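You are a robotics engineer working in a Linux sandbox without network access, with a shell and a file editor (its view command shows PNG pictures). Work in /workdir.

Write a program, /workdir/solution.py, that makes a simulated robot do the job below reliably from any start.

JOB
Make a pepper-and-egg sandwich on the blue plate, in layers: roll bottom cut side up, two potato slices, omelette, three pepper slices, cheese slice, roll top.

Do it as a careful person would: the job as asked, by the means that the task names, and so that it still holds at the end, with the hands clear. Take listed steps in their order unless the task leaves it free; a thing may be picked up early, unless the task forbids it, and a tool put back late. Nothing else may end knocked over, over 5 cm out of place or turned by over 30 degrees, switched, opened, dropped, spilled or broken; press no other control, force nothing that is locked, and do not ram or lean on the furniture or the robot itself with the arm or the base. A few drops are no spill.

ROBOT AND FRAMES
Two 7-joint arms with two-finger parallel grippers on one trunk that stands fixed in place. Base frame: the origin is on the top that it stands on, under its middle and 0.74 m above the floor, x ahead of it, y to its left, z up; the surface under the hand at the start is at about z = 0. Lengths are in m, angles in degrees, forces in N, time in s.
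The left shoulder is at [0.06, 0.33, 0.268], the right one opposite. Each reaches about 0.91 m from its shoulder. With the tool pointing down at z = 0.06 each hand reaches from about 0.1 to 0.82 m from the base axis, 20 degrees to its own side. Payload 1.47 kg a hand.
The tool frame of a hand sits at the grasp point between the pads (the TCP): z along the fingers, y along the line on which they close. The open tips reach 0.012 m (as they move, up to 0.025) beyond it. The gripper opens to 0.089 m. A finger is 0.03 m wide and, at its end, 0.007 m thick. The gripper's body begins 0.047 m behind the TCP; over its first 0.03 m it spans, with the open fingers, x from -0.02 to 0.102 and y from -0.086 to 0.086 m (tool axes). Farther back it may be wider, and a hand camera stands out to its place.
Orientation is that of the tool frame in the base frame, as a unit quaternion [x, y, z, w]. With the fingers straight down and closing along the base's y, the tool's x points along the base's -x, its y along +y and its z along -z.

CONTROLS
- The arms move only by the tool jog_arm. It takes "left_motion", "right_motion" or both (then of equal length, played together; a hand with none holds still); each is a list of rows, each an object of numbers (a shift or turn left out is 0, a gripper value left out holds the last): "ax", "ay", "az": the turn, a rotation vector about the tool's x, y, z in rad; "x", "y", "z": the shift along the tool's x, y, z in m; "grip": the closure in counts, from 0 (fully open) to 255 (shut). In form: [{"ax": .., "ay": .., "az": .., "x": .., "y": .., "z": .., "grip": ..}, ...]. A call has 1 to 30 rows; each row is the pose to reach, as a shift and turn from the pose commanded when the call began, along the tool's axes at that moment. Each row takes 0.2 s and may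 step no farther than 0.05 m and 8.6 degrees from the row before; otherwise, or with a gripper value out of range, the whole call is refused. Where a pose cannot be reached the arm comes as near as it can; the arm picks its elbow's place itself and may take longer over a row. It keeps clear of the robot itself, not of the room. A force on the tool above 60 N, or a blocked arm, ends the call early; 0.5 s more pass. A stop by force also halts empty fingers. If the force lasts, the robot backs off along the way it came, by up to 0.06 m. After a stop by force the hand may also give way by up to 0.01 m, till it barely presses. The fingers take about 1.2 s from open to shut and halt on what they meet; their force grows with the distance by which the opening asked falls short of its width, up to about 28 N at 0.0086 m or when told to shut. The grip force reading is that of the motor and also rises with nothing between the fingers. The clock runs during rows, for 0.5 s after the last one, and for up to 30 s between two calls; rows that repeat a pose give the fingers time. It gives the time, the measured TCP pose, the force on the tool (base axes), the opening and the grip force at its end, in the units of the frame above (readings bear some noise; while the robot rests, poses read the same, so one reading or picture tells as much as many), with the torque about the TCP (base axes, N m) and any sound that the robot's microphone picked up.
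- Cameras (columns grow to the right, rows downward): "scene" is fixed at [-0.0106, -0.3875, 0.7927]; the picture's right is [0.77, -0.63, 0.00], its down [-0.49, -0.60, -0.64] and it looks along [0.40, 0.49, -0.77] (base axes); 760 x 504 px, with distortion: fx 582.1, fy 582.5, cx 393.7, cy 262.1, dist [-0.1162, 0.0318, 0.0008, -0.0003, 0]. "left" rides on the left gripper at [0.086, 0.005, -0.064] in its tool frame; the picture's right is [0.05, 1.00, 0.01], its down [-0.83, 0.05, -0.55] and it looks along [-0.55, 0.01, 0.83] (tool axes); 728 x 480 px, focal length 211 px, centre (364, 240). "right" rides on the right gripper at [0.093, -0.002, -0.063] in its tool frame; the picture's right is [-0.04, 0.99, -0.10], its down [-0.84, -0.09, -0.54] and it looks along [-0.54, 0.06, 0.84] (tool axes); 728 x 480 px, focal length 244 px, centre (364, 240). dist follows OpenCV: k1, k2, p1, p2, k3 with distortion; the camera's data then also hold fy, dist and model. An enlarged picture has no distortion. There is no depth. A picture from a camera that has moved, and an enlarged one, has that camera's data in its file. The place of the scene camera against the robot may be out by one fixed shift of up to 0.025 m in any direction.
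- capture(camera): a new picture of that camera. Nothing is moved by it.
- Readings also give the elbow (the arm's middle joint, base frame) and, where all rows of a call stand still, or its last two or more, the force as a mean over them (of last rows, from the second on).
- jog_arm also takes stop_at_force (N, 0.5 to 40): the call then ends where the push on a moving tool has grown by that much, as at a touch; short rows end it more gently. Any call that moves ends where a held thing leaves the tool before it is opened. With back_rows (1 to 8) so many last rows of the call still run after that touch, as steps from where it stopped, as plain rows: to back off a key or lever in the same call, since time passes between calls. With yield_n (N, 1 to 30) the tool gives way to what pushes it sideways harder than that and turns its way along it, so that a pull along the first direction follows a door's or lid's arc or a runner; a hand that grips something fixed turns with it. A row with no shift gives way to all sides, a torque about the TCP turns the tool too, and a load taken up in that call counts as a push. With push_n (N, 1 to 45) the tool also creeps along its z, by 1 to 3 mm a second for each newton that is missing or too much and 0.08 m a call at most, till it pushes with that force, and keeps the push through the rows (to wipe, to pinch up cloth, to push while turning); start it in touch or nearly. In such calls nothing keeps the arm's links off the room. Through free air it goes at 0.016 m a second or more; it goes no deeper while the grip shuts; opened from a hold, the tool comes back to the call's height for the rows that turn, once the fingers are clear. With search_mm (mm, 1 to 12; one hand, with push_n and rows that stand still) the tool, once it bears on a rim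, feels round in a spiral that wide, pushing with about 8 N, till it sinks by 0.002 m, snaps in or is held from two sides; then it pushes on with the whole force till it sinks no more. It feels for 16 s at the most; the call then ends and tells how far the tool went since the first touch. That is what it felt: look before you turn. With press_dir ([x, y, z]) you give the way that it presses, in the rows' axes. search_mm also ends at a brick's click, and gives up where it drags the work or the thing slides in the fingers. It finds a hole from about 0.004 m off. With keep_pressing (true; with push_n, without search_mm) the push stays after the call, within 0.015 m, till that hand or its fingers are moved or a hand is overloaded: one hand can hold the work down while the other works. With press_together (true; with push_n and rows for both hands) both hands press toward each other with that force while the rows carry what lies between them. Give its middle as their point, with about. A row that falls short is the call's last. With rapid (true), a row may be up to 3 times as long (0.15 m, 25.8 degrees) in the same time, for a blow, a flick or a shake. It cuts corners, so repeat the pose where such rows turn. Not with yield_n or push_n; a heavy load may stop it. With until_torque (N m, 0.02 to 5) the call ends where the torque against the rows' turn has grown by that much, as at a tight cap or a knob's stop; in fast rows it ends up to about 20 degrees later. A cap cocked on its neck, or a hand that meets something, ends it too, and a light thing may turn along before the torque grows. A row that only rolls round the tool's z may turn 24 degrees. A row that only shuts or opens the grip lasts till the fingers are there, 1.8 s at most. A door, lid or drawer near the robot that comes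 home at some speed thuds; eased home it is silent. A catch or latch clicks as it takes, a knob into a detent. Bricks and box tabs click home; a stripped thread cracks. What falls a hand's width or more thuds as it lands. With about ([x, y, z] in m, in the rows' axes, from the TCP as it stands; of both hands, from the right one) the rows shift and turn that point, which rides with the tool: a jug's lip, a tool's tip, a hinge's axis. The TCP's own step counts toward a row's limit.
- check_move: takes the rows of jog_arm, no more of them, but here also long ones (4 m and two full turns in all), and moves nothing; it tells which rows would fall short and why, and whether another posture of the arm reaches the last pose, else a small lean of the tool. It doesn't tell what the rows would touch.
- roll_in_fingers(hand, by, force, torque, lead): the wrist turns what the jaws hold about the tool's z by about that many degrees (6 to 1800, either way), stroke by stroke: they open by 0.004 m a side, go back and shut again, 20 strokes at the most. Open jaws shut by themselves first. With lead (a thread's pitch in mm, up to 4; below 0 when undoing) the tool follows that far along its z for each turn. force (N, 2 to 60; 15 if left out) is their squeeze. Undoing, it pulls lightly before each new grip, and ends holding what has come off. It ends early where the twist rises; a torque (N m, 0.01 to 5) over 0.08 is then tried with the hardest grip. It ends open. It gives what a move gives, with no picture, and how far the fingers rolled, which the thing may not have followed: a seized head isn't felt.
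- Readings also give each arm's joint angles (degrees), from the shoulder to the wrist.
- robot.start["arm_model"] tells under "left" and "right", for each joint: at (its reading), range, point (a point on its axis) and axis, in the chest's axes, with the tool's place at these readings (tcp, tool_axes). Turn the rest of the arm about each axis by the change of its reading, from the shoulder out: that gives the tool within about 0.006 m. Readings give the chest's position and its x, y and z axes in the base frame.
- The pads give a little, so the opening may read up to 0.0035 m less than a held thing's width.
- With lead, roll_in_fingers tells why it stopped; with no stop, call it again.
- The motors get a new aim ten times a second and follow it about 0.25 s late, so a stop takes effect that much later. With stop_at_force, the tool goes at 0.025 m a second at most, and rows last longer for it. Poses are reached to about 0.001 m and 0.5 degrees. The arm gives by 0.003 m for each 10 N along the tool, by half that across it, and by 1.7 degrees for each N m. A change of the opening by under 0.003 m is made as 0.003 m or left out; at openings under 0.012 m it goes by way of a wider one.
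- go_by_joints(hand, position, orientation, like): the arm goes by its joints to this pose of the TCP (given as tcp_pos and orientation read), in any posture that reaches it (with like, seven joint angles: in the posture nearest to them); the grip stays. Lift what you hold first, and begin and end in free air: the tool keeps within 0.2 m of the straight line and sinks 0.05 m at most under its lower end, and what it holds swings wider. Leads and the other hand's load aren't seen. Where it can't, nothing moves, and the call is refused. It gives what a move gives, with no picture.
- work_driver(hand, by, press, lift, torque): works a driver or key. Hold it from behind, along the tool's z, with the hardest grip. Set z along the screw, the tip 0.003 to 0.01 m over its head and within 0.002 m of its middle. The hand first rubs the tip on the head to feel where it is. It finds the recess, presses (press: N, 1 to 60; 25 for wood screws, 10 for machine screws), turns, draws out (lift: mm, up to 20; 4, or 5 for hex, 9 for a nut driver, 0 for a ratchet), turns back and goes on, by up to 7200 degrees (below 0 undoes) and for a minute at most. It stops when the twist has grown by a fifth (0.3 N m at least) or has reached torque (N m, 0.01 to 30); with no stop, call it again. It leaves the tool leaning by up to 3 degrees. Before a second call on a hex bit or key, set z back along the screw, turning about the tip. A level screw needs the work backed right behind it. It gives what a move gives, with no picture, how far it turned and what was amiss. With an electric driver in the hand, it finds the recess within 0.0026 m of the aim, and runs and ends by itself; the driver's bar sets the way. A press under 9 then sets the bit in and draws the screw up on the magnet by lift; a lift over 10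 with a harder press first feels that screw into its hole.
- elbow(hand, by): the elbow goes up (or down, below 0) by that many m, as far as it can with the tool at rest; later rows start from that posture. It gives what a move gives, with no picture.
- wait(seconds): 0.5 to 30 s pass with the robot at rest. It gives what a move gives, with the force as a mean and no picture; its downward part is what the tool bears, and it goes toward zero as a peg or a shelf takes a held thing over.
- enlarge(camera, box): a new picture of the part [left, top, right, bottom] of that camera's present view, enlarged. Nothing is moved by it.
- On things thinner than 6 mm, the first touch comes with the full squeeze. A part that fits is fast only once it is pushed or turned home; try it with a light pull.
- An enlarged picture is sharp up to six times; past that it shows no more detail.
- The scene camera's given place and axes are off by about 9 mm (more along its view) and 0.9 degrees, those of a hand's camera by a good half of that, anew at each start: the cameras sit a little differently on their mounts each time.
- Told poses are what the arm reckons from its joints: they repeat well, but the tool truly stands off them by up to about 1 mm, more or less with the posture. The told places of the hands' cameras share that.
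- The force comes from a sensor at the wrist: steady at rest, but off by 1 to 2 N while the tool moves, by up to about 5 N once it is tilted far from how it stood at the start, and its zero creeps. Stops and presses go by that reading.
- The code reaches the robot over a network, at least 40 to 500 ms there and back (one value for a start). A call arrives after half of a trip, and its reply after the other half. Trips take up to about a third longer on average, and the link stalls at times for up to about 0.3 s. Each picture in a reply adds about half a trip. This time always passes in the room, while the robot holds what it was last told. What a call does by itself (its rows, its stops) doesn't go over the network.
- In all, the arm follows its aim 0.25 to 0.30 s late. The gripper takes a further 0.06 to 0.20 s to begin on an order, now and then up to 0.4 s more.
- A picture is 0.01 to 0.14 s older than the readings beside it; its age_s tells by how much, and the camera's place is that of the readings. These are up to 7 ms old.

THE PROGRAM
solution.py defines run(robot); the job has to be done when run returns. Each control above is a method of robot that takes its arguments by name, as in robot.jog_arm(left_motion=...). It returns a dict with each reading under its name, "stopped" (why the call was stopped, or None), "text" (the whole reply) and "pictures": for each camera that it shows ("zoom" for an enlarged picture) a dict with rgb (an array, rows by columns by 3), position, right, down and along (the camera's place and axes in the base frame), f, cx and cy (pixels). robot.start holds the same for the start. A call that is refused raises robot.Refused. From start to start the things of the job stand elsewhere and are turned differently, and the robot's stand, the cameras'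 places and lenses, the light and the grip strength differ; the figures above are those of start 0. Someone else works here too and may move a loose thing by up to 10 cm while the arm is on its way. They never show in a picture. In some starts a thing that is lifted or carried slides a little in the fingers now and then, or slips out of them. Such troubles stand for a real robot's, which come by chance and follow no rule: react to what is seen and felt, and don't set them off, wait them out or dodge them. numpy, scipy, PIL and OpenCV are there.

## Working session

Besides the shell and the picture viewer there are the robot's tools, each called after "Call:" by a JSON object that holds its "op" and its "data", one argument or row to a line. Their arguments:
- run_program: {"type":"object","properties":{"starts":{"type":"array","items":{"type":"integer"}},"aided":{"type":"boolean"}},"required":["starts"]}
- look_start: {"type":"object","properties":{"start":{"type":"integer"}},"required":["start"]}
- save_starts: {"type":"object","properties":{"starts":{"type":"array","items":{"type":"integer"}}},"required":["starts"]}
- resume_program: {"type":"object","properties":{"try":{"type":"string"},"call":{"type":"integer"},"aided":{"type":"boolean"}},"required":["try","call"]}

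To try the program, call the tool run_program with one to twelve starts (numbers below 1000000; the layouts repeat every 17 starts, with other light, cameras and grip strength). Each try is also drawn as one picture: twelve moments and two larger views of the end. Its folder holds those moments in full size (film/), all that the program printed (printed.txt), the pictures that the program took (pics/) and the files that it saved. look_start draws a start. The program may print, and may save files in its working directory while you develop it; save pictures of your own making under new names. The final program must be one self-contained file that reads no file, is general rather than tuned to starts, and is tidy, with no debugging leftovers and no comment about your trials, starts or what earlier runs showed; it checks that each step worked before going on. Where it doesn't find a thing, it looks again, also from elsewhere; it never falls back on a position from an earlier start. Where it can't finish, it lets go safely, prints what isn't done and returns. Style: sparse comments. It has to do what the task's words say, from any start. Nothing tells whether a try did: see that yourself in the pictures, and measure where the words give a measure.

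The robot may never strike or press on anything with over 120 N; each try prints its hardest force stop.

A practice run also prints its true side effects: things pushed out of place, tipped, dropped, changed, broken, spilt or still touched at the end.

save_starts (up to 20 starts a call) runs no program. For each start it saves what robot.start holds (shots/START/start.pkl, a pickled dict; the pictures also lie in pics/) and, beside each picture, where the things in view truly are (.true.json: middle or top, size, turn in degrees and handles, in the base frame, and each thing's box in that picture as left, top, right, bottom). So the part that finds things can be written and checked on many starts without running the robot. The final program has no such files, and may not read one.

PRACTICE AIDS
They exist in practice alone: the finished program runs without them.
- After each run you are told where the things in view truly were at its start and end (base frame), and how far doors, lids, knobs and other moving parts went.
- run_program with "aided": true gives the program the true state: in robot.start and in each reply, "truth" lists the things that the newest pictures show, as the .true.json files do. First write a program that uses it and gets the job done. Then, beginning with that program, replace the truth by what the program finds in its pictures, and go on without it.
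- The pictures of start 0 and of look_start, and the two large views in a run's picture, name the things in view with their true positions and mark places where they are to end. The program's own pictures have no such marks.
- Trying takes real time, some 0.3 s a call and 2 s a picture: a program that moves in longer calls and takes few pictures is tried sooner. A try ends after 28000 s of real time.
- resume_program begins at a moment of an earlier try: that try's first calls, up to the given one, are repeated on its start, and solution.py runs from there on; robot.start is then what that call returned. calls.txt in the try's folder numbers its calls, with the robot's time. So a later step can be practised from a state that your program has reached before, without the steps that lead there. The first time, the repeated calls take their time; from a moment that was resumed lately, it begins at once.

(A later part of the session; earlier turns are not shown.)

View /workdir/runs/022_start10/film.png

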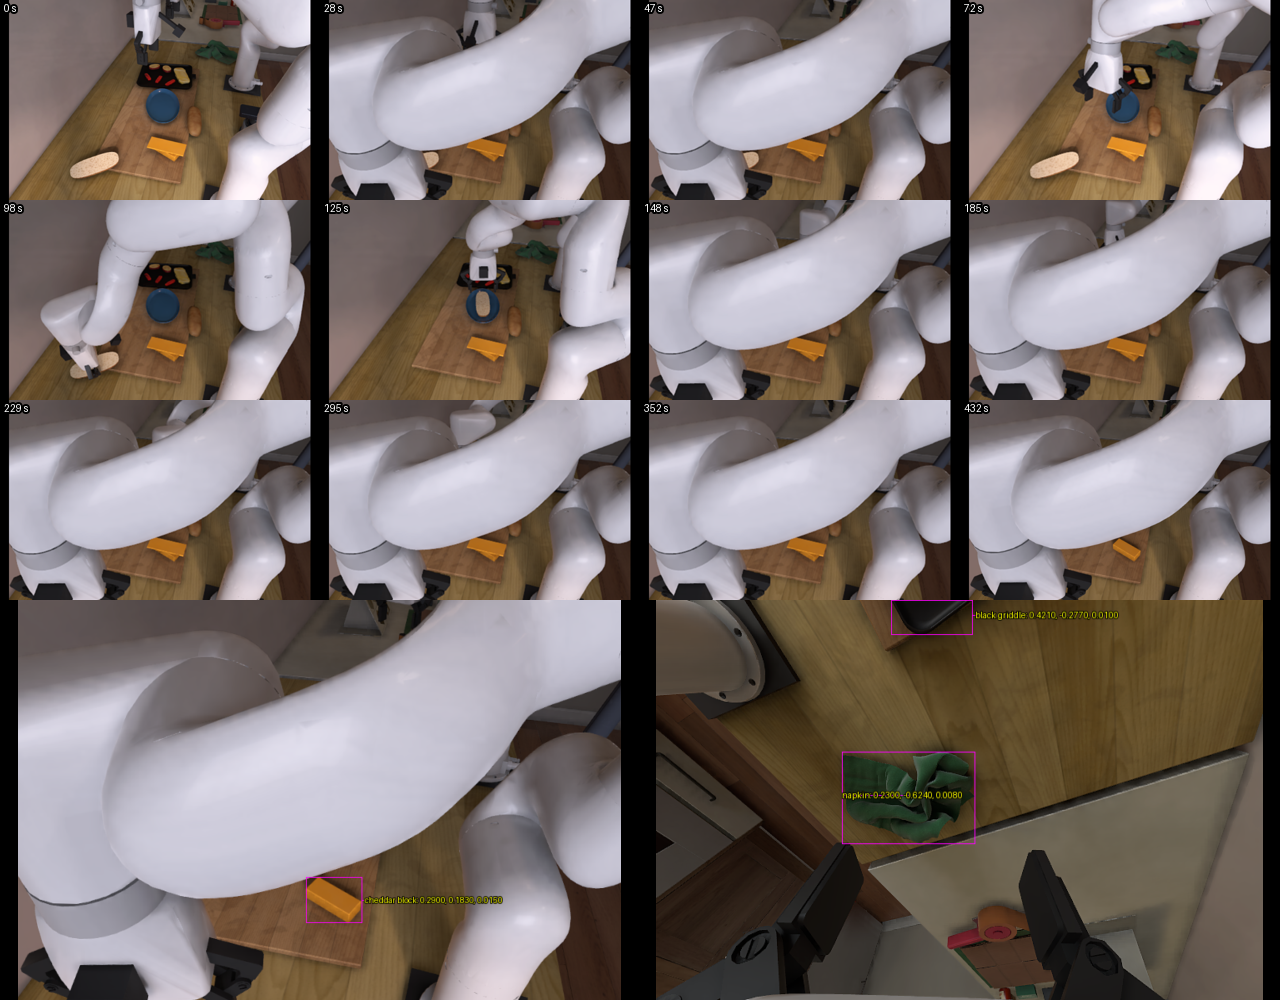

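Call:
{"op": "run_program", "data": {
  "starts": [18,19,21,22,24,25,26,28,29,30,32,33],
  "aided": true
}}

```text
start 18: the program ran to its end; ended at 473 s after 251 calls; force stops 0; side effects: none; picture: runs/023_start18/film.png
truly, at the start (base frame, m): roll bottom middle [0.339, 0.295, 0.018], turned 87.0 degrees; potato slice middle [0.315, -0.305, 0.019], turned 137.0 degrees; potato slice middle [0.389, -0.345, 0.019], turned -23.0 degrees; omelette middle [0.237, -0.266, 0.021], turned 88.0 degrees; roasted pepper slice middle [0.318, -0.204, 0.018], turned -98.0 degrees; roasted pepper slice middle [0.363, -0.228, 0.018], turned -69.0 degrees; roasted pepper slice middle [0.406, -0.235, 0.018], turned 120.0 degrees; cheese slice middle [0.232, 0.186, 0.037], turned -99.0 degrees; roll top middle [0.46, -0.044, 0.02], turned 71.0 degrees; blue oval plate middle [0.287, -0.008, 0.018], turned -104.0 degrees; black griddle middle [0.306, -0.266, 0.016], turned 90.0 degrees; beech cutting board middle [0.305, -0.043, 0.004], turned -90.0 degrees; cheddar block middle [0.23, 0.187, 0.022], turned 92.0 degrees
truly, at the end (base frame, m): roll bottom middle [0.289, -0.011, 0.023], turned 77.0 degrees; potato slice middle [0.28, -0.044, 0.037], turned 77.0 degrees; omelette middle [0.29, -0.009, 0.05], turned 78.0 degrees; roasted pepper slice middle [0.286, -0.01, 0.062], turned 167.0 degrees; roasted pepper slice middle [0.294, 0.025, 0.062], turned -12.0 degrees; roasted pepper slice middle [0.281, -0.046, 0.062], turned -12.0 degrees; cheese slice middle [0.288, -0.011, 0.069], turned -103.0 degrees; roll top middle [0.288, -0.01, 0.085], turned 78.0 degrees; blue oval plate middle [0.287, -0.008, 0.018], turned -104.0 degrees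; napkin middle [0.096, -0.564, 0.015], its own corners [[0.145, -0.536, -0.001], [0.192, -0.612, -0.001], [0.093, -0.632, -0.001], [0.016, -0.438, -0.001]], 33% lying open; black griddle middle [0.306, -0.266, 0.016], turned 90.0 degrees; cheddar block middle [0.23, 0.187, 0.022], turned 92.0 degrees

start 19: the program ran to its end; ended at 546 s after 269 calls; force stops 0; side effects: none; picture: runs/023_start19/film.png
truly, at the start (base frame, m): roll bottom middle [0.471, -0.017, 0.008], turned -88.0 degrees; potato slice middle [0.287, -0.359, 0.021], turned 34.0 degrees; potato slice middle [0.385, -0.368, 0.021], turned -12.0 degrees; omelette middle [0.219, -0.293, 0.023], turned -87.0 degrees; roasted pepper slice middle [0.292, -0.241, 0.02], turned -95.0 degrees; roasted pepper slice middle [0.339, -0.252, 0.02], turned 118.0 degrees; roasted pepper slice middle [0.385, -0.236, 0.02], turned 116.0 degrees; cheese slice middle [0.197, 0.18, 0.036], turned -93.0 degrees; roll top middle [0.272, 0.179, 0.025], turned 80.0 degrees; blue oval plate middle [0.261, -0.046, 0.02], turned -91.0 degrees; black griddle middle [0.29, -0.293, 0.018], turned 89.0 degrees; beech cutting board middle [0.289, -0.065, 0.006], turned -91.0 degrees; napkin middle [0.096, -0.622, 0.017], its own corners [[0.144, -0.594, 0.0], [0.193, -0.669, 0.0], [0.093, -0.691, 0.0], [0.015, -0.498, 0.0]], 33% lying open
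truly, at the end (base frame, m): roll bottom middle [0.261, -0.046, 0.025], turned -91.0 degrees; omelette middle [0.261, -0.046, 0.051], turned -93.0 degrees; roasted pepper slice middle [0.262, -0.082, 0.063], turned -1.0 degrees; roasted pepper slice middle [0.262, -0.046, 0.063], turned -1.0 degrees; roasted pepper slice middle [0.263, -0.01, 0.063], turned -1.0 degrees; cheese slice middle [0.262, -0.046, 0.069], turned -91.0 degrees; roll top middle [0.261, -0.046, 0.085], turned 89.0 degrees; blue oval plate middle [0.261, -0.046, 0.02], turned -91.0 degrees; napkin middle [0.096, -0.622, 0.017], its own corners [[0.144, -0.594, 0.0], [0.193, -0.669, 0.0], [0.093, -0.691, 0.0], [0.015, -0.498, 0.0]], 33% lying open; black griddle middle [0.29, -0.293, 0.018], turned 89.0 degrees
Trying again: the potato slice is no longer where it was seen.

start 21: the program ran to its end; ended at 620 s after 346 calls; force stops 0; side effects: none; picture: runs/023_start21/film.png
truly, at the start (base frame, m): roll bottom middle [0.531, 0.015, 0.007], turned 113.0 degrees; potato slice middle [0.413, -0.276, 0.012], turned 68.0 degrees; potato slice middle [0.427, -0.2, 0.012], turned -121.0 degrees; omelette middle [0.343, -0.354, 0.014], turned -168.0 degrees; roasted pepper slice middle [0.287, -0.29, 0.011], turned -15.0 degrees; roasted pepper slice middle [0.284, -0.24, 0.011], turned 180.0 degrees; roasted pepper slice middle [0.294, -0.191, 0.011], turned 168.0 degrees; cheese slice middle [0.297, 0.199, 0.029], turned -174.0 degrees; roll top middle [0.465, 0.294, 0.016], turned -10.0 degrees; blue oval plate middle [0.322, -0.023, 0.011], turned -76.0 degrees; black griddle middle [0.363, -0.284, 0.009], turned -177.0 degrees; cheddar block middle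 [0.294, 0.194, 0.014], turned 161.0 degrees; beech cutting board middle [0.366, -0.052, -0.004], turned -93.0 degrees
truly, at the end (base frame, m): roll bottom middle [0.321, -0.024, 0.016], turned 105.0 degrees; potato slice middle [0.331, -0.062, 0.03], turned -73.0 degrees; omelette middle [0.322, -0.023, 0.043], turned -75.0 degrees; roasted pepper slice middle [0.327, -0.06, 0.055], turned -165.0 degrees; roasted pepper slice middle [0.323, -0.023, 0.055], turned 15.0 degrees; roasted pepper slice middle [0.311, 0.01, 0.055], turned -166.0 degrees; cheese slice middle [0.322, -0.025, 0.062], turned -75.0 degrees; roll top middle [0.321, -0.024, 0.078], turned -75.0 degrees; blue oval plate middle [0.322, -0.023, 0.011], turned -76.0 degrees; napkin middle [0.089, -0.592, 0.007], its own corners [[0.14, -0.568, -0.009], [0.181, -0.648, -0.009], [0.08, -0.66, -0.009], [0.02, -0.46, -0.009]], 33% lying open; black griddle middle [0.363, -0.284, 0.009], turned -177.0 degrees; cheddar block middle [0.294, 0.195, 0.014], turned 161.0 degrees
Trying again: the omelette slipped out of the fingers.
Trying again: the pepper slice is no longer where it was seen.
Trying again: the cheese slice slipped out of the fingers.

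start 22: the program ran to its end; ended at 709 s after 306 calls; force stops 0; side effects: none; picture: runs/023_start22/film.png
truly, at the start (base frame, m): roll bottom middle [0.523, 0.082, 0.006], turned 148.0 degrees; potato slice middle [0.319, -0.36, 0.011], turned -24.0 degrees; potato slice middle [0.406, -0.358, 0.011], turned 11.0 degrees; omelette middle [0.252, -0.319, 0.013], turned -92.0 degrees; roasted pepper slice middle [0.313, -0.282, 0.01], turned -111.0 degrees; roasted pepper slice middle [0.358, -0.269, 0.01], turned 58.0 degrees; roasted pepper slice middle [0.433, -0.26, 0.01], turned -79.0 degrees; cheese slice middle [0.272, 0.159, 0.027], turned -65.0 degrees; roll top middle [0.408, 0.25, 0.015], turned 67.0 degrees; blue oval plate middle [0.311, -0.05, 0.01], turned -105.0 degrees; black griddle middle [0.315, -0.308, 0.008], turned 88.0 degrees; cheddar block middle [0.277, 0.157, 0.013], turned 117.0 degrees; beech cutting board middle [0.334, -0.083, -0.004], turned -92.0 degrees
truly, at the end (base frame, m): cheese slice middle [0.318, -0.039, 0.061], turned -102.0 degrees; roll top middle [0.313, -0.05, 0.077], turned 76.0 degrees; blue oval plate middle [0.311, -0.05, 0.01], turned -105.0 degrees; napkin middle [0.203, -0.637, 0.008], its own corners [[0.247, -0.603, -0.009], [0.305, -0.672, -0.009], [0.209, -0.706, -0.009], [0.107, -0.523, -0.009]], 33% lying open; black griddle middle [0.315, -0.308, 0.008], turned 88.0 degrees
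Trying again: the sandwich is not as it was left.
Trying again: the sandwich is not as it was left.

start 24: the program ran to its end; ended at 572 s after 341 calls; force stops 0; side effects: none; picture: runs/023_start24/film.png
truly, at the start (base frame, m): roll bottom middle [0.554, 0.22, 0.008], turned -176.0 degrees; potato slice middle [0.357, -0.324, 0.014], turned 73.0 degrees; potato slice middle [0.434, -0.3, 0.014], turned 60.0 degrees; omelette middle [0.288, -0.255, 0.016], turned -92.0 degrees; roasted pepper slice middle [0.351, -0.206, 0.013], turned 64.0 degrees; roasted pepper slice middle [0.395, -0.206, 0.013], turned -102.0 degrees; roasted pepper slice middle [0.451, -0.208, 0.013], turned 99.0 degrees; cheese slice middle [0.275, 0.248, 0.031], turned 82.0 degrees; roll top middle [0.522, 0.026, 0.015], turned 135.0 degrees; blue oval plate middle [0.339, -0.008, 0.013], turned -89.0 degrees; black griddle middle [0.35, -0.255, 0.011], turned 90.0 degrees; beech cutting board middle [0.355, -0.023, -0.002], turned -92.0 degrees
truly, at the end (base frame, m): roll bottom middle [0.339, -0.009, 0.018], turned 92.0 degrees; omelette middle [0.339, -0.009, 0.045], turned -88.0 degrees; roasted pepper slice middle [0.338, -0.009, 0.057], turned -179.0 degrees; roasted pepper slice middle [0.336, 0.027, 0.057], turned 2.0 degrees; roasted pepper slice middle [0.341, -0.045, 0.057], turned -179.0 degrees; cheese slice middle [0.339, -0.01, 0.063], turned 92.0 degrees; roll top middle [0.339, -0.01, 0.079], turned 92.0 degrees; blue oval plate middle [0.339, -0.008, 0.013], turned -89.0 degrees; napkin middle [0.172, -0.559, 0.01], its own corners [[0.219, -0.528, -0.007], [0.271, -0.601, -0.007], [0.173, -0.628, -0.007], [0.084, -0.439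, -0.007]], 33% lying open; black griddle middle [0.35, -0.255, 0.011], turned 90.0 degrees; cheddar block middle [0.276, 0.246, 0.016], turned 73.0 degrees
Trying again: the pepper slice has something in the fingers' way.
Trying again: the pepper slice is no longer where it was seen.
Trying again: the pepper slice was not caught.

start 25: the program ran to its end; ended at 498 s after 246 calls; force stops 0; side effects: none; picture: runs/023_start25/film.png
truly, at the start (base frame, m): roll bottom middle [0.3, -0.315, 0.018], turned 101.0 degrees; potato slice middle [0.373, -0.325, 0.015], turned 73.0 degrees; potato slice middle [0.454, -0.351, 0.015], turned -55.0 degrees; omelette middle [0.415, 0.083, 0.013], turned 96.0 degrees; roasted pepper slice middle [0.345, -0.257, 0.014], turned -76.0 degrees; roasted pepper slice middle [0.405, -0.223, 0.014], turned -90.0 degrees; roasted pepper slice middle [0.439, -0.242, 0.014], turned -84.0 degrees; cheese slice middle [0.198, 0.132, 0.033], turned 88.0 degrees; roll top middle [0.385, 0.281, 0.019], turned 87.0 degrees; blue oval plate middle [0.296, -0.049, 0.014], turned -85.0 degrees; black griddle middle [0.36, -0.295, 0.012], turned 97.0 degrees; beech cutting board middle [0.326, -0.075, 0.0], turned -83.0 degrees
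truly, at the end (base frame, m): roll bottom middle [0.296, -0.048, 0.019], turned 95.0 degrees; omelette middle [0.296, -0.048, 0.046], turned 95.0 degrees; roasted pepper slice middle [0.297, -0.05, 0.058], turned 5.0 degrees; roasted pepper slice middle [0.294, -0.013, 0.058], turned -175.0 degrees; roasted pepper slice middle [0.301, -0.085, 0.058], turned 4.0 degrees; roll top middle [0.297, -0.049, 0.081], turned 95.0 degrees; blue oval plate middle [0.296, -0.049, 0.014], turned -85.0 degrees; napkin middle [0.122, -0.604, 0.011], its own corners [[0.169, -0.573, -0.005], [0.221, -0.646, -0.005], [0.123, -0.673, -0.005], [0.035, -0.484, -0.005]], 33% lying open; black griddle middle [0.36, -0.295, 0.012], turned 97.0 degrees

start 26: the program ran to its end; ended at 634 s after 343 calls; force stops 0; side effects: none; picture: runs/023_start26/film.png
truly, at the start (base frame, m): roll bottom middle [0.574, 0.147, 0.013], turned -176.0 degrees; potato slice middle [0.363, -0.298, 0.019], turned -179.0 degrees; potato slice middle [0.44, -0.31, 0.019], turned -26.0 degrees; omelette middle [0.298, -0.248, 0.021], turned -98.0 degrees; roasted pepper slice middle [0.367, -0.201, 0.018], turned -54.0 degrees; roasted pepper slice middle [0.414, -0.192, 0.018], turned -79.0 degrees; roasted pepper slice middle [0.46, -0.199, 0.018], turned 125.0 degrees; cheese slice middle [0.3, 0.225, 0.038], turned -174.0 degrees; roll top middle [0.55, 0.281, 0.022], turned -11.0 degrees; blue oval plate middle [0.357, -0.006, 0.018], turned -105.0 degrees; black griddle middle [0.364, -0.255, 0.016], turned 84.0 degrees; beech cutting board middle [0.376, -0.019, 0.004], turned -94.0 degrees; cheddar block middle [0.3, 0.231, 0.022], turned -173.0 degrees
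truly, at the end (base frame, m): omelette middle [0.357, -0.006, 0.05], turned -112.0 degrees; roasted pepper slice middle [0.358, -0.004, 0.062], turned -16.0 degrees; roasted pepper slice middle [0.351, -0.038, 0.062], turned -16.0 degrees; roasted pepper slice middle [0.367, 0.029, 0.062], turned 162.0 degrees; roll top middle [0.356, -0.008, 0.085], turned 75.0 degrees; blue oval plate middle [0.357, -0.006, 0.018], turned -105.0 degrees; napkin middle [0.157, -0.539, 0.015], its own corners [[0.205, -0.511, -0.001], [0.252, -0.587, -0.001], [0.153, -0.607, -0.001], [0.078, -0.412, -0.001]], 33% lying open; black griddle middle [0.364, -0.255, 0.016], turned 84.0 degrees; cheddar block middle [0.3, 0.231, 0.022], turned -173.0 degrees
Trying again: the pepper slice is no longer where it was seen.
Trying again: the sandwich is not as it was left.
Trying again: the sandwich is not as it was left.

start 28: the program ran to its end; ended at 520 s after 261 calls; force stops 0; side effects: none; picture: runs/023_start28/film.png
truly, at the start (base frame, m): roll bottom middle [0.514, 0.186, 0.008], turned -19.0 degrees; potato slice middle [0.312, -0.172, 0.013], turned 41.0 degrees; potato slice middle [0.231, -0.199, 0.013], turned -121.0 degrees; omelette middle [0.393, -0.241, 0.015], turned 96.0 degrees; roasted pepper slice middle [0.309, -0.312, 0.012], turned 49.0 degrees; roasted pepper slice middle [0.276, -0.278, 0.012], turned 83.0 degrees; roasted pepper slice middle [0.227, -0.278, 0.012], turned -55.0 degrees; cheese slice middle [0.254, 0.257, 0.032], turned 86.0 degrees; roll top middle [0.343, 0.247, 0.017], turned 90.0 degrees; blue oval plate middle [0.315, 0.039, 0.012], turned -79.0 degrees; black griddle middle [0.322, -0.245, 0.01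], turned -93.0 degrees; beech cutting board middle [0.33, -0.004, -0.002], turned -92.0 degrees; cheddar block middle [0.253, 0.259, 0.017], turned 93.0 degrees; napkin middle [0.167, -0.565, 0.009], its own corners [[0.214, -0.535, -0.007], [0.266, -0.608, -0.007], [0.168, -0.634, -0.007], [0.081, -0.444, -0.007]], 33% lying open
truly, at the end (base frame, m): roll bottom middle [0.315, 0.038, 0.017], turned -79.0 degrees; omelette middle [0.314, 0.04, 0.044], turned 101.0 degrees; roasted pepper slice middle [0.307, 0.074, 0.056], turned -169.0 degrees; roasted pepper slice middle [0.321, 0.003, 0.056], turned 12.0 degrees; roasted pepper slice middle [0.315, 0.039, 0.056], turned -169.0 degrees; cheese slice middle [0.314, 0.037, 0.063], turned 100.0 degrees; roll top middle [0.314, 0.039, 0.079], turned 101.0 degrees; blue oval plate middle [0.315, 0.039, 0.012], turned -79.0 degrees; napkin middle [0.167, -0.565, 0.009], its own corners [[0.214, -0.535, -0.007], [0.266, -0.608, -0.007], [0.168, -0.634, -0.007], [0.081, -0.444, -0.007]], 33% lying open; cheddar block middle [0.253, 0.259, 0.017], turned 93.0 degrees; black griddle middle [0.322, -0.245, 0.01], turned -93.0 degrees

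start 29: the program ran to its end; ended at 498 s after 254 calls; force stops 0; side effects: none; picture: runs/023_start29/film.png
truly, at the start (base frame, m): roll bottom middle [0.489, 0.071, 0.008], turned 96.0 degrees; potato slice middle [0.295, -0.342, 0.015], turned -78.0 degrees; potato slice middle [0.37, -0.341, 0.015], turned -88.0 degrees; omelette middle [0.225, -0.268, 0.017], turned -88.0 degrees; roasted pepper slice middle [0.295, -0.217, 0.014], turned -78.0 degrees; roasted pepper slice middle [0.349, -0.186, 0.014], turned -110.0 degrees; roasted pepper slice middle [0.38, -0.235, 0.014], turned -92.0 degrees; cheese slice middle [0.224, 0.213, 0.033], turned 12.0 degrees; roll top middle [0.402, 0.28, 0.019], turned -64.0 degrees; blue oval plate middle [0.297, -0.009, 0.014], turned -85.0 degrees; black griddle middle [0.291, -0.26, 0.012], turned 87.0 degrees; beech cutting board middle [0.314, -0.03, -0.001], turned -91.0 degrees; cheddar block middle [0.226, 0.216, 0.018], turned 18.0 degrees
truly, at the end (base frame, m): roll bottom middle [0.299, -0.01, 0.018], turned 95.0 degrees; omelette middle [0.299, -0.011, 0.046], turned -85.0 degrees; roasted pepper slice middle [0.297, -0.01, 0.058], turned -175.0 degrees; roasted pepper slice middle [0.293, 0.027, 0.058], turned -174.0 degrees; roasted pepper slice middle [0.301, -0.047, 0.058], turned 5.0 degrees; cheese slice middle [0.298, -0.01, 0.065], turned 95.0 degrees; roll top middle [0.299, -0.01, 0.081], turned -84.0 degrees; blue oval plate middle [0.297, -0.009, 0.014], turned -85.0 degrees; napkin middle [0.144, -0.561, 0.011], its own corners [[0.192, -0.531, -0.006], [0.242, -0.606, -0.006], [0.143, -0.63, -0.006], [0.06, -0.438, -0.006]], 33% lying open; black griddle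 middle [0.291, -0.26, 0.012], turned 87.0 degrees; cheddar block middle [0.226, 0.216, 0.018], turned 18.0 degrees

start 30: the program ran to its end; ended at 516 s after 273 calls; force stops 0; side effects: none; picture: runs/023_start30/film.png
truly, at the start (base frame, m): roll bottom middle [0.517, 0.211, 0.008], turned -73.0 degrees; potato slice middle [0.359, -0.336, 0.021], turned 146.0 degrees; potato slice middle [0.453, -0.311, 0.021], turned -156.0 degrees; omelette middle [0.292, -0.249, 0.023], turned -102.0 degrees; roasted pepper slice middle [0.357, -0.212, 0.02], turned -93.0 degrees; roasted pepper slice middle [0.405, -0.199, 0.02], turned -73.0 degrees; roasted pepper slice middle [0.456, -0.203, 0.02], turned 102.0 degrees; cheese slice middle [0.254, 0.196, 0.037], turned 2.0 degrees; roll top middle [0.382, 0.247, 0.025], turned 123.0 degrees; blue oval plate middle [0.315, -0.001, 0.02], turned -97.0 degrees; black griddle middle [0.356, -0.261, 0.019], turned 91.0 degrees; cheddar block middle [0.25, 0.197, 0.023], turned -152.0 degrees; beech cutting board middle [0.346, -0.041, 0.006], turned -87.0 degrees
truly, at the end (base frame, m): roll bottom middle [0.314, -0.001, 0.025], turned -97.0 degrees; omelette middle [0.316, -0.002, 0.052], turned -96.0 degrees; roasted pepper slice middle [0.32, 0.035, 0.063], turned -8.0 degrees; roasted pepper slice middle [0.315, -0.001, 0.063], turned -6.0 degrees; roasted pepper slice middle [0.308, -0.038, 0.063], turned 174.0 degrees; roll top middle [0.314, -0.001, 0.086], turned 83.0 degrees; blue oval plate middle [0.315, -0.001, 0.02], turned -97.0 degrees; napkin middle [0.2, -0.578, 0.017], its own corners [[0.245, -0.545, 0.0], [0.301, -0.616, 0.0], [0.204, -0.647, 0.0], [0.108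, -0.461, 0.0]], 33% lying open; black griddle middle [0.356, -0.261, 0.019], turned 91.0 degrees; cheddar block middle [0.25, 0.197, 0.023], turned -152.0 degrees
Trying again: the roll bottom was not caught.

start 32: the program ran to its end; ended at 493 s after 246 calls; force stops 0; side effects: none; picture: runs/023_start32/film.png
truly, at the start (base frame, m): roll bottom middle [0.471, 0.027, 0.011], turned -93.0 degrees; potato slice middle [0.421, -0.306, 0.012], turned 12.0 degrees; potato slice middle [0.504, -0.287, 0.012], turned -14.0 degrees; omelette middle [0.327, -0.256, 0.014], turned -88.0 degrees; roasted pepper slice middle [0.369, -0.179, 0.011], turned -43.0 degrees; roasted pepper slice middle [0.432, -0.179, 0.011], turned -68.0 degrees; roasted pepper slice middle [0.475, -0.165, 0.011], turned 138.0 degrees; cheese slice middle [0.232, 0.188, 0.027], turned 111.0 degrees; roll top middle [0.316, 0.263, 0.016], turned -35.0 degrees; blue oval plate middle [0.34, -0.004, 0.011], turned -79.0 degrees; beech cutting board middle [0.38, -0.036, -0.003], turned -82.0 degrees; black griddle middle [0.397, -0.254, 0.009], turned 101.0 degrees; cheddar block middle [0.228, 0.187, 0.013], turned -84.0 degrees
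truly, at the end (base frame, m): roll bottom middle [0.34, -0.003, 0.016], turned -79.0 degrees; roasted pepper slice middle [0.342, -0.002, 0.054], turned 11.0 degrees; roasted pepper slice middle [0.335, 0.033, 0.054], turned 11.0 degrees; roasted pepper slice middle [0.347, -0.038, 0.054], turned -169.0 degrees; cheese slice middle [0.341, -0.003, 0.061], turned 101.0 degrees; roll top middle [0.341, -0.003, 0.077], turned -79.0 degrees; blue oval plate middle [0.34, -0.004, 0.011], turned -79.0 degrees; napkin middle [0.196, -0.581, 0.008], its own corners [[0.242, -0.548, -0.009], [0.296, -0.619, -0.009], [0.199, -0.649, -0.009], [0.104, -0.463, -0.009]], 33% lying open; black griddle middle [0.397, -0.254, 0.009], turned 101.0 degrees; cheddar block middle [0.228, 0.187, 0.013], turned -84.0 degrees

start 33: the program ran to its end; ended at 507 s after 258 calls; force stops 0; side effects: none; picture: runs/023_start33/film.png
truly, at the start (base frame, m): roll bottom middle [0.55, 0.145, 0.01], turned 51.0 degrees; potato slice middle [0.336, -0.313, 0.015], turned 149.0 degrees; potato slice middle [0.411, -0.296, 0.015], turned -28.0 degrees; omelette middle [0.264, -0.225, 0.016], turned -98.0 degrees; roasted pepper slice middle [0.349, -0.164, 0.013], turned 68.0 degrees; roasted pepper slice middle [0.382, -0.189, 0.013], turned 47.0 degrees; roasted pepper slice middle [0.438, -0.199, 0.013], turned -150.0 degrees; cheese slice middle [0.3, 0.245, 0.033], turned -104.0 degrees; roll top middle [0.4, 0.252, 0.019], turned -84.0 degrees; blue oval plate middle [0.341, 0.025, 0.014], turned -92.0 degrees; black griddle middle [0.334, -0.233, 0.011], turned 84.0 degrees; beech cutting board middle [0.362, -0.008, 0.0], turned -96.0 degrees;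 cheddar block middle [0.296, 0.247, 0.018], turned 84.0 degrees
truly, at the end (base frame, m): roll bottom middle [0.341, 0.025, 0.019], turned -92.0 degrees; potato slice middle [0.34, -0.008, 0.033], turned 178.0 degrees; omelette middle [0.341, 0.023, 0.046], turned -92.0 degrees; roasted pepper slice middle [0.343, 0.061, 0.058], turned 178.0 degrees; roasted pepper slice middle [0.34, -0.01, 0.058], turned 178.0 degrees; roasted pepper slice middle [0.34, 0.026, 0.058], turned -3.0 degrees; cheese slice middle [0.342, 0.025, 0.065], turned -93.0 degrees; roll top middle [0.341, 0.025, 0.081], turned -92.0 degrees; blue oval plate middle [0.341, 0.025, 0.014], turned -92.0 degrees; napkin middle [0.123, -0.566, 0.011], its own corners [[0.172, -0.539, -0.006], [0.219, -0.616, -0.006], [0.119, -0.635, -0.006], [0.045, -0.44, -0.006]], 33% lying open; cheddar block middle [0.296, 0.247, 0.018], turned 84.0 degrees; black griddle middle [0.334, -0.233, 0.011], turned 84.0 degrees
```

```bash
cd /workdir; ls; ls dev; wc -l dev/p*.py; cat dev/mk.sh dev/n.sh; ls -d */ ; ls runs* 2>/dev/null | tail -30
```

```text
dev
pics
runs
shots
solution.py
start0
aided1.py
base.py
common.py
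h.png
lst.py
mk.sh
n.sh
o.png
o2.png
old_p2.txt
p1_vision.py
p2_task.py
p3_dev.py
pinches.py
sc0.png
sc12.png
sc18.png
sc6.png
sheet.py
show.py
stats.py
surveyonly.py
t1.py
t2.py
t3.py
widths.py
x1.py
x2.py
  363 dev/p1_vision.py
  588 dev/p2_task.py
   70 dev/p3_dev.py
   13 dev/pinches.py
 1034 total
cd /workdir/dev; cat p1_vision.py p2_task.py > ../solution.py; [ "$1" = final ] || cat p3_dev.py $1 >> ../solution.py; python3 -m py_compile ../solution.py; rm -rf ../__pycache__
# usage: n.sh run pattern [after] [before]
grep -v '^    b' /workdir/runs/$1/notes.txt | grep -E -A${3:-0} -B${4:-0} "$2" | grep -v '^--' | sed 's/ slice//; s/stopped in row//' | cut -c1-165
dev/
pics/
runs/
shots/
start0/
011_start10
012_start10
013_start10
014_start10
015_start14
016_start0
017_start0
018_start0
018_start10
018_start14
018_start2
018_start3
018_start6
019_start10
020_start10
021_start0
022_start10
022_start3
023_start18
023_start19
023_start21
023_start22
023_start24
023_start25
023_start26
023_start28
023_start29
023_start30
023_start32
023_start33
```

```bash
cd /workdir; cat dev/p1_vision.py
```

```text
"""Builds a pepper-and-egg sandwich on the blue plate, guided by the hand cameras and by touch."""
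from collections import Counter
from copy import copy
from dataclasses import dataclass, replace

import cv2
import numpy as np
from scipy import fft, ndimage
from scipy.spatial.transform import Rotation

MM = 0.001
UP = np.array([0.0, 0.0, 1.0])
DOWNWARD = np.diag([-1.0, 1.0, -1.0])
OPEN = 0.0887


def turn(degrees, axis="z"):
    return Rotation.from_euler(axis, degrees, degrees=True).as_matrix()


def spin(vector):
    return Rotation.from_rotvec(vector).as_matrix()


def wrap(degrees, period=180):
    return (degrees + period / 2) % period - period / 2


def tip_reach(opening):
    """How far the finger tips stand beyond the TCP; they swing on 55 mm links."""
    return np.sqrt(0.055 ** 2 - (opening / 2 - 0.009) ** 2) - 0.0297


# ---------------------------------------------------------------- things

@dataclass(frozen=True)
class Kind:
    name: str
    size: tuple                        # usual length, width and height
    squareness: float                  # exponent of the outline, a superellipse
    rings: tuple                       # (share of the height, share of the outline) of what shows as its edge
    tint: tuple                        # usual redness and yellowness, then their spreads
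    rough: float = 1.2 * MM            # how far the true outline strays from the model
    contrast: tuple = (0.7, 1.5, 1.0)  # what brightness, redness and yellowness count for at its edge


DOME = tuple((h, (1 - h ** 2.4) ** (1 / 2.4)) for h in (0, 0.25, 0.45, 0.62, 0.76, 0.87, 0.95, 0.99))
FACE, SLAB = ((1, 1),), ((0, 1), (1, 1))
PILLOW = ((0.25, 1), (0.9, 1), (1, 0.95))
BOTTOM = Kind("roll bottom", (0.160, 0.058, 0.017), 3.0, FACE, (0.15, 0.32, 0.08, 0.12))
POTATO = Kind("potato slice", (0.061, 0.043, 0.011), 2.0, ((0.97, 0.97),), (0.24, 0.58, 0.10, 0.17), 1.5 * MM)
OMELETTE = Kind("omelette", (0.139, 0.056, 0.015), 5.0, PILLOW, (0.2, 0.85, 0.11, 0.25), 2.5 * MM)
PEPPER = Kind("pepper slice", (0.063, 0.019, 0.009), 4.0, PILLOW, (1.25, 0.75, 0.25, 0.35), 1.5 * MM, (0, 1, 0))
CHEESE = Kind("cheese slice", (0.125, 0.050, 0.005), 40.0, ((0.9, 1),), (0.32, 0.85, 0.12, 0.35))
LID = Kind("roll top", (0.160, 0.058, 0.027), 3.0, DOME, (0.39, 0.65, 0.10, 0.2), 1.5 * MM)
PLATE = Kind("blue plate", (0.228, 0.139, 0.017), 2.0, ((0.72, 1), (0.84, 1)), (-0.22, -0.36, 0.15, 0.15),
             contrast=(0.1, 1, 1))
GRIDDLE = Kind("griddle", (0.255, 0.233, 0.013), 14.0, ((0.9, 1),), (0.05, 0.05, 0.15, 0.15), 3 * MM)


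@dataclass(eq=False)
class Thing:
    kind: Kind
    pos: np.ndarray
    rot: np.ndarray
    size: np.ndarray

    @property
    def yaw(self):
        return np.degrees(np.arctan2(self.rot[1, 0], self.rot[0, 0]))

    @property
    def tilt(self):
        return np.degrees(np.arccos(min(self.rot[2, 2], 1.0)))

    @property
    def top(self):
        return self.pos[2] + self.size[2] / 2

    @property
    def foot(self):
        return self.pos[2] - self.size[2] / 2

    def ring(self):
        angle = np.linspace(0, 2 * np.pi, 48, endpoint=False)
        circle = np.c_[np.cos(angle), np.sin(angle)]
        return circle / np.linalg.norm(circle, self.kind.squareness, axis=1, keepdims=True) * self.size[:2] / 2

    def corners(self, rings=None):
        ring = self.ring()
        return np.vstack([np.c_[ring * share, np.full(len(ring), (height - 0.5) * self.size[2])]
                          for height, share in rings or self.kind.rings])

    def to_base(self, points):
        return points @ self.rot.T + self.pos

    def distance(self, points):
        """How far the points lie outside the footprint; below 0 inside."""
        hull = cv2.convexHull((self.to_base(self.corners(SLAB))[:, :2] / MM).astype(np.float32))
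        return np.array([-cv2.pointPolygonTest(hull, (x / MM, y / MM), True) * MM for x, y, *_ in points])


def lying(kind, pos, yaw, size=None):
    return Thing(kind, np.array(pos, float), turn(yaw), np.array(kind.size if size is None else size))


# ---------------------------------------------------------------- seeing

@dataclass(eq=False)
class Mount:
    """Place and axes of a hand's camera in its tool frame."""
    pos: np.ndarray
    rot: np.ndarray


class View:
    """A picture from a hand's camera, with a mask of what the gripper leaves free."""

    def __init__(self, picture, mount, tool_pos, tool_rot, opening):
        self.mount, self.tool_pos, self.tool_rot = mount, tool_pos, tool_rot
        self.f, self.centre = picture["f"], np.array([picture["cx"], picture["cy"]]) - 0.5
        self.rgb = cv2.GaussianBlur(picture["rgb"].astype(np.float32), (0, 0), 0.7) + 20
        self.free = np.zeros(self.rgb.shape[:2], np.uint8)
        self.free[3:-3, 3:-3] = 1
        tip, inner = tip_reach(opening), opening / 2
        for side in (-1, 1):
            for ys, zs in (((inner - 0.001, inner + 0.011), (tip - 0.045, tip + 0.001)),
                           ((inner - 0.005, inner + 0.04), (-0.065, tip - 0.04)),
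                           ((0, 0.07), (-0.08, -0.055))):
                box = np.array([[x, side * y, z] for x in (-0.016, 0.016) for y in ys for z in zs])
                self.blank(self.free, box @ tool_rot.T + tool_pos)

    @property
    def pos(self):
        return self.tool_pos + self.tool_rot @ self.mount.pos

    @property
    def rot(self):
        return self.tool_rot @ self.mount.rot

    def project(self, points):
        local = (points - self.pos) @ self.rot
        return np.clip(self.centre + self.f * local[..., :2] / np.maximum(local[..., 2:], MM), -4000, 4000)

    def blank(self, mask, points):
        hull = cv2.convexHull(self.project(points).round().astype(np.int32))
        cv2.fillConvexPoly(mask, hull, 0)
        cv2.polylines(mask, [hull], True, 0, 3)

    def without(self, things):
        """The same view, ignoring what these things cover."""
        view = copy(self)
        view.free = self.free.copy()
        for thing in things:
            self.blank(view.free, thing.to_base(thing.corners(DOME if thing.kind is LID else SLAB)))
        return view


def sample(image, pixels):
    flat = pixels.astype(np.float32).reshape(len(pixels), -1, 2)
    return cv2.remap(image, flat, None, cv2.INTER_LINEAR, borderMode=cv2.BORDER_REPLICATE).reshape(
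        pixels.shape[:-1] + image.shape[2:])


OUTLINE_POINTS = 72
OPPONENTS = np.float32([[1 / 3, 1 / 3, 1 / 3], [1, -1, 0], [0.5, 0.5, -1]]).T  # brightness, redness, yellowness


def outline(thing, view):
    """Points on the visible outline: in the thing's frame, in the picture, and their outward normals."""
    corners = thing.corners()
    hull = cv2.convexHull(view.project(thing.to_base(corners)).astype(np.float32), returnPoints=False)[:, 0]
    loop = corners[np.r_[hull, hull[0]]]
    run = np.r_[0, np.cumsum(np.linalg.norm(np.diff(loop, axis=0) / np.sqrt(thing.size[[0, 1, 1]]), axis=1))]
    at = (np.arange(OUTLINE_POINTS) + 0.5) / OUTLINE_POINTS * run[-1]
    points = np.column_stack([np.interp(at, run, column) for column in loop.T])
    along = np.diff(view.project(thing.to_base(loop)), axis=0)[np.searchsorted(run, at) - 1]
    normals = along[:, ::-1] * [1, -1] / (np.linalg.norm(along, axis=1, keepdims=True) + 1e-9)
    pixels = view.project(thing.to_base(points))
    seen = sample(view.free, pixels) > 0
    return points[seen], pixels[seen], normals[seen]


def edge_strength(kind, view, pixels, normals, offsets):
    """Colour change across the outline, for each point and each offset along its normal."""
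    across = pixels[:, None] + offsets[:, None] * normals[:, None]
    along = (normals[:, ::-1] * [1, -1])[:, None]
    profile = sum(sample(view.rgb, across + k * along) for k in (-1.5, 0, 1.5))
    step = offsets[1] - offsets[0]
    change = ndimage.gaussian_filter1d(profile, 0.7 / step, axis=1, order=1, mode="nearest") / step
    level = ndimage.uniform_filter1d(profile, int(16 / step) | 1, axis=1, mode="nearest")
    if kind is PEPPER:
        level = level[..., :1]
    return np.linalg.norm(change / level @ OPPONENTS * kind.contrast, axis=2)


def edge_equations(thing, view, search):
    """Weighted linear equations that draw the outline to the nearest strong edges."""
    points, pixels, normals = outline(thing, view)
    if len(points) < 8:
        return np.zeros((0, 8)), np.zeros((0, 6)), np.zeros(0), np.zeros(0)
    local = (thing.to_base(points) - view.pos) @ view.rot
    depth = local[:, 2:]
    slope = view.f / depth * np.c_[normals, -np.sum(normals * local[:, :2] / depth, axis=1)]
    scale = np.linalg.norm(slope, axis=1)
    spread = np.clip(max(search, thing.kind.rough) * scale, 1.2, 16)
    offsets = np.arange(-np.ceil(2.5 * spread.max()) - 2, np.ceil(2.5 * spread.max()) + 2.1, 1 / 3)
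    strength = edge_strength(thing.kind, view, pixels, normals, offsets)
    peaks = np.where(strength >= ndimage.maximum_filter1d(strength, 5, axis=1), strength, 0)
    best = np.argmax(np.sqrt(peaks) * np.exp(-0.5 * (offsets / spread[:, None]) ** 2), axis=1)
    found = peaks[np.arange(len(best)), best]
    noise = np.hypot(0.5, scale * thing.kind.rough / 2)[:, None]
    own = slope @ view.rot.T @ thing.rot
    by_thing = np.c_[own, np.cross(points, own), own[:, :2] * points[:, :2]]
    by_mount = np.c_[-slope, np.cross(slope, local)]
    return by_thing / noise, by_mount / noise, offsets[best] / noise[:, 0], 0.25 * found ** 2 / (found ** 2 + 0.02 ** 2)


def slack(shift=(15, 15, 8), tilt=(0.3, 0.3), yaw=15, size=0.04):
    """How far a fit may stray from its first guess, in mm, degrees and shares of the size."""
    return np.r_[np.array(shift) * MM, np.radians([*tilt, yaw]), size, size]


MOUNT_SLACK = np.r_[4 * MM, 4 * MM, 7 * MM, [np.radians(0.5)] * 3]


def fit(things, views, slacks, searches=(5, 3, 2, 1.5, 1, 1), mounts=()):
    """Moves the things, and the given camera mounts, till their outlines lie on edges in all views."""
    sigma = np.concatenate([*slacks, *[MOUNT_SLACK] * len(mounts)])
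    moved = np.zeros(len(sigma))
    first = {part: 8 * i for i, part in enumerate(things)}
    first.update({mount: 8 * len(things) + 6 * i for i, mount in enumerate(mounts)})
    for search in searches:
        blocks = []
        for thing in things:
            for view in views:
                by_thing, by_mount, gap, weight = edge_equations(thing, view, search * MM)
                block = np.zeros((len(gap), len(sigma)))
                block[:, first[thing]:first[thing] + 8] = by_thing
                if view.mount in first:
                    block[:, first[view.mount]:first[view.mount] + 6] = by_mount
                blocks.append((block * sigma, gap, weight))
        matrix, gap, weight = map(np.concatenate, zip(*blocks))
        step = np.zeros(len(sigma))
        for tolerance in (3 * search, 1.5 * search, max(search / 2, 1.2), max(search / 3, 1.2)):
            weighted = matrix.T * weight / (1 + ((gap - matrix @ step) / tolerance) ** 2)
            step = np.linalg.solve(weighted @ matrix + np.eye(len(sigma)), weighted @ gap - moved)
        moved += step
        for part, start in first.items():
            change = (step * sigma)[start:start + 8]
            part.pos = part.pos + part.rot @ change[:3]
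            part.rot = part.rot @ spin(change[3:6])
            if isinstance(part, Thing):
                part.size = part.size * np.r_[1 + change[6:], 1]


def support(thing, views):
    """The share of the visible outline that lies on an edge, and how much of the outline is visible."""
    scores = []
    offsets = np.arange(-8, 8.1, 0.5)
    for view in views:
        points, pixels, normals = outline(thing, view)
        if len(points) >= 8:
            strength = edge_strength(thing.kind, view, pixels, normals, offsets)
            near = np.abs(offsets) <= 0.7 + thing.kind.rough * view.f / ((thing.to_base(points) - view.pos) @ view.rot[:, 2:])
            peak = np.max(strength * near * (strength >= ndimage.maximum_filter1d(strength, 5, axis=1)), axis=1)
            scores.extend(peak ** 2 / (peak ** 2 + (2 * np.median(strength, axis=1)) ** 2 + 0.012 ** 2))
    return np.sum(scores) / max(len(scores), 0.4 * OUTLINE_POINTS), len(scores) / OUTLINE_POINTS


def tint_error(kind, rgb):
    tint = (np.log(rgb) @ OPPONENTS)[..., 1:]
    return np.sum(((tint - kind.tint[:2]) / kind.tint[2:]) ** 2, axis=-1)


def belief(thing, views):
    """About 1 where outline, colour and size all agree with the pictures; under 0.5 where they don't."""
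    errors = []
    for view in views:
        pixels = view.project(thing.to_base(thing.corners(((0.9, 0.35), (0.9, 0.6), (0.9, 0.8)))))
        pixels = pixels[sample(view.free, pixels) > 0]
        if len(pixels) >= 12:
            errors.append(tint_error(thing.kind, np.median(sample(view.rgb, pixels), axis=0)))
    if not errors:
        return 0.0
    misfit = np.abs(np.log(thing.size[:2] / thing.kind.size[:2])).max()
    return support(thing, views)[0] - 0.015 * np.percentile(errors, 30) - 25 * max(misfit - 0.04, 0) ** 2


class Plan:
    """The edges and colours that some views show, as seen from above on a level plane."""

    CELL = 2 * MM

    def __init__(self, views, height, area):
        self.height = height
        self.xs, self.ys = np.arange(*area[0], self.CELL), np.arange(*area[1], self.CELL)
        grid = np.stack(np.meshgrid(self.xs, self.ys, height, indexing="ij"), -1)[:, :, 0].astype(np.float32)
        edges, rgb, total = 0, 1e-3, 1e-5
        for view in views:
            pixels = view.project(grid)
            image = sample(view.rgb, pixels)
            steep = (view.pos[2] - height) / np.linalg.norm(grid - view.pos, axis=2)
            weight = cv2.erode(sample(view.free, pixels), np.ones((3, 3))) * steep ** 4
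            dx, dy = np.gradient(cv2.GaussianBlur(np.log(image) @ OPPONENTS * np.float32(Kind.contrast), (0, 0), 0.7), axis=(0, 1))
            power = np.sum(dx ** 2 + dy ** 2, axis=2)
            edges = edges + weight * np.sum((dx + 1j * dy) ** 2, axis=2) / (power + 0.025 ** 2)
            rgb, total = rgb + weight[..., None] * image, total + weight
        self.edges, self.rgb = edges / total, rgb / total[..., None]

    def guesses(self, kind, count):
        """The likeliest poses for a kind, by matching its outline and colour at every turn."""
        half = int(0.6 * np.hypot(*kind.size[:2]) / self.CELL) + 3
        shape = [fft.next_fast_len(n + 2 * half) for n in self.edges.shape]
        edges = fft.fft2(self.edges.astype(np.complex64), shape)
        colour = fft.fft2(np.exp(-tint_error(kind, self.rgb) / 8).astype(np.float32), shape)
        steps = np.arange(half, -half - 1, -1) * self.CELL
        yaws = np.arange(0, 180, 5 if kind.size[0] > 0.1 else 10)
        scores = []
        for yaw in yaws:
            own = (steps[:, None] + 1j * steps) * np.exp(-1j * np.radians(yaw))
            level = np.linalg.norm([2 * own.real / kind.size[0], 2 * own.imag / kind.size[1]], kind.squareness, axis=0)
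            dx, dy = np.gradient(level)
            slope = np.hypot(dx, dy) + 1e-9
            band = np.exp(-0.5 * ((level - 1) / slope) ** 2) / np.sqrt(slope)
            match = edges * fft.fft2((band / band.sum() * ((dx - 1j * dy) / slope) ** 2).astype(np.complex64), shape)
            match += colour * fft.fft2(((level < 1) * 0.25 / np.sum(level < 1)).astype(np.float32), shape)
            scores.append(fft.ifft2(match).real[half:half + len(self.xs), half:half + len(self.ys)])
        best, turned = np.max(scores, axis=0), np.argmax(scores, axis=0)
        peaks = sorted(np.argwhere(best == ndimage.maximum_filter(best, 11)), key=lambda p: -best[tuple(p)])
        z = self.height - (outline_share(kind) - 0.5) * kind.size[2]
        return [lying(kind, [self.xs[i], self.ys[j], z], yaws[turned[i, j]]) for i, j in peaks[:count]]


def outline_share(kind):
    return 0.35 if kind is LID else np.mean([height for height, _ in kind.rings])


def free_slack(thing):
    if thing.kind in (BOTTOM, LID) or thing.tilt > 4:
        return slack(tilt=(10, 6))
    return slack(size=0.08 if thing.kind is GRIDDLE else 0.04)


def refit(thing, views, freedom, searches=(4, 3, 2, 1.5, 1), shifts=(0,)):
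    """The best of some fits that begin at shifts along the thing, as (belief, thing)."""
    fits = [replace(thing, pos=thing.pos + shift * thing.rot[:, 0]) for shift in shifts]
    for guess in fits:
        fit([guess], views, [freedom], searches)
    return max(((belief(guess, views), guess) for guess in fits),
               key=lambda pair: pair[0] - np.linalg.norm(pair[1].pos - thing.pos))


def search(kind, views, foot, area, count):
    """Candidates for a kind that lies about at that height in the area, as (belief, thing)."""
    for guess in Plan(views, foot + outline_share(kind) * kind.size[2], area).guesses(kind, count):
        score, thing = refit(guess, views, free_slack(guess),
                             (15, 15, 10, 5, 3) if kind is GRIDDLE else (7, 7, 5, 3, 2, 1.5, 1))
        if 0.2 < score < 0.85 and kind not in (PLATE, GRIDDLE):
            tipped = refit(thing, views, slack((15, 15, 15), (20, 15), size=0.02), (10, 7, 5, 3, 2, 1.5, 1))
            if tipped[0] > score + 0.06 and tipped[1].tilt > 6:
                score, thing = tipped
        yield score, thing
```

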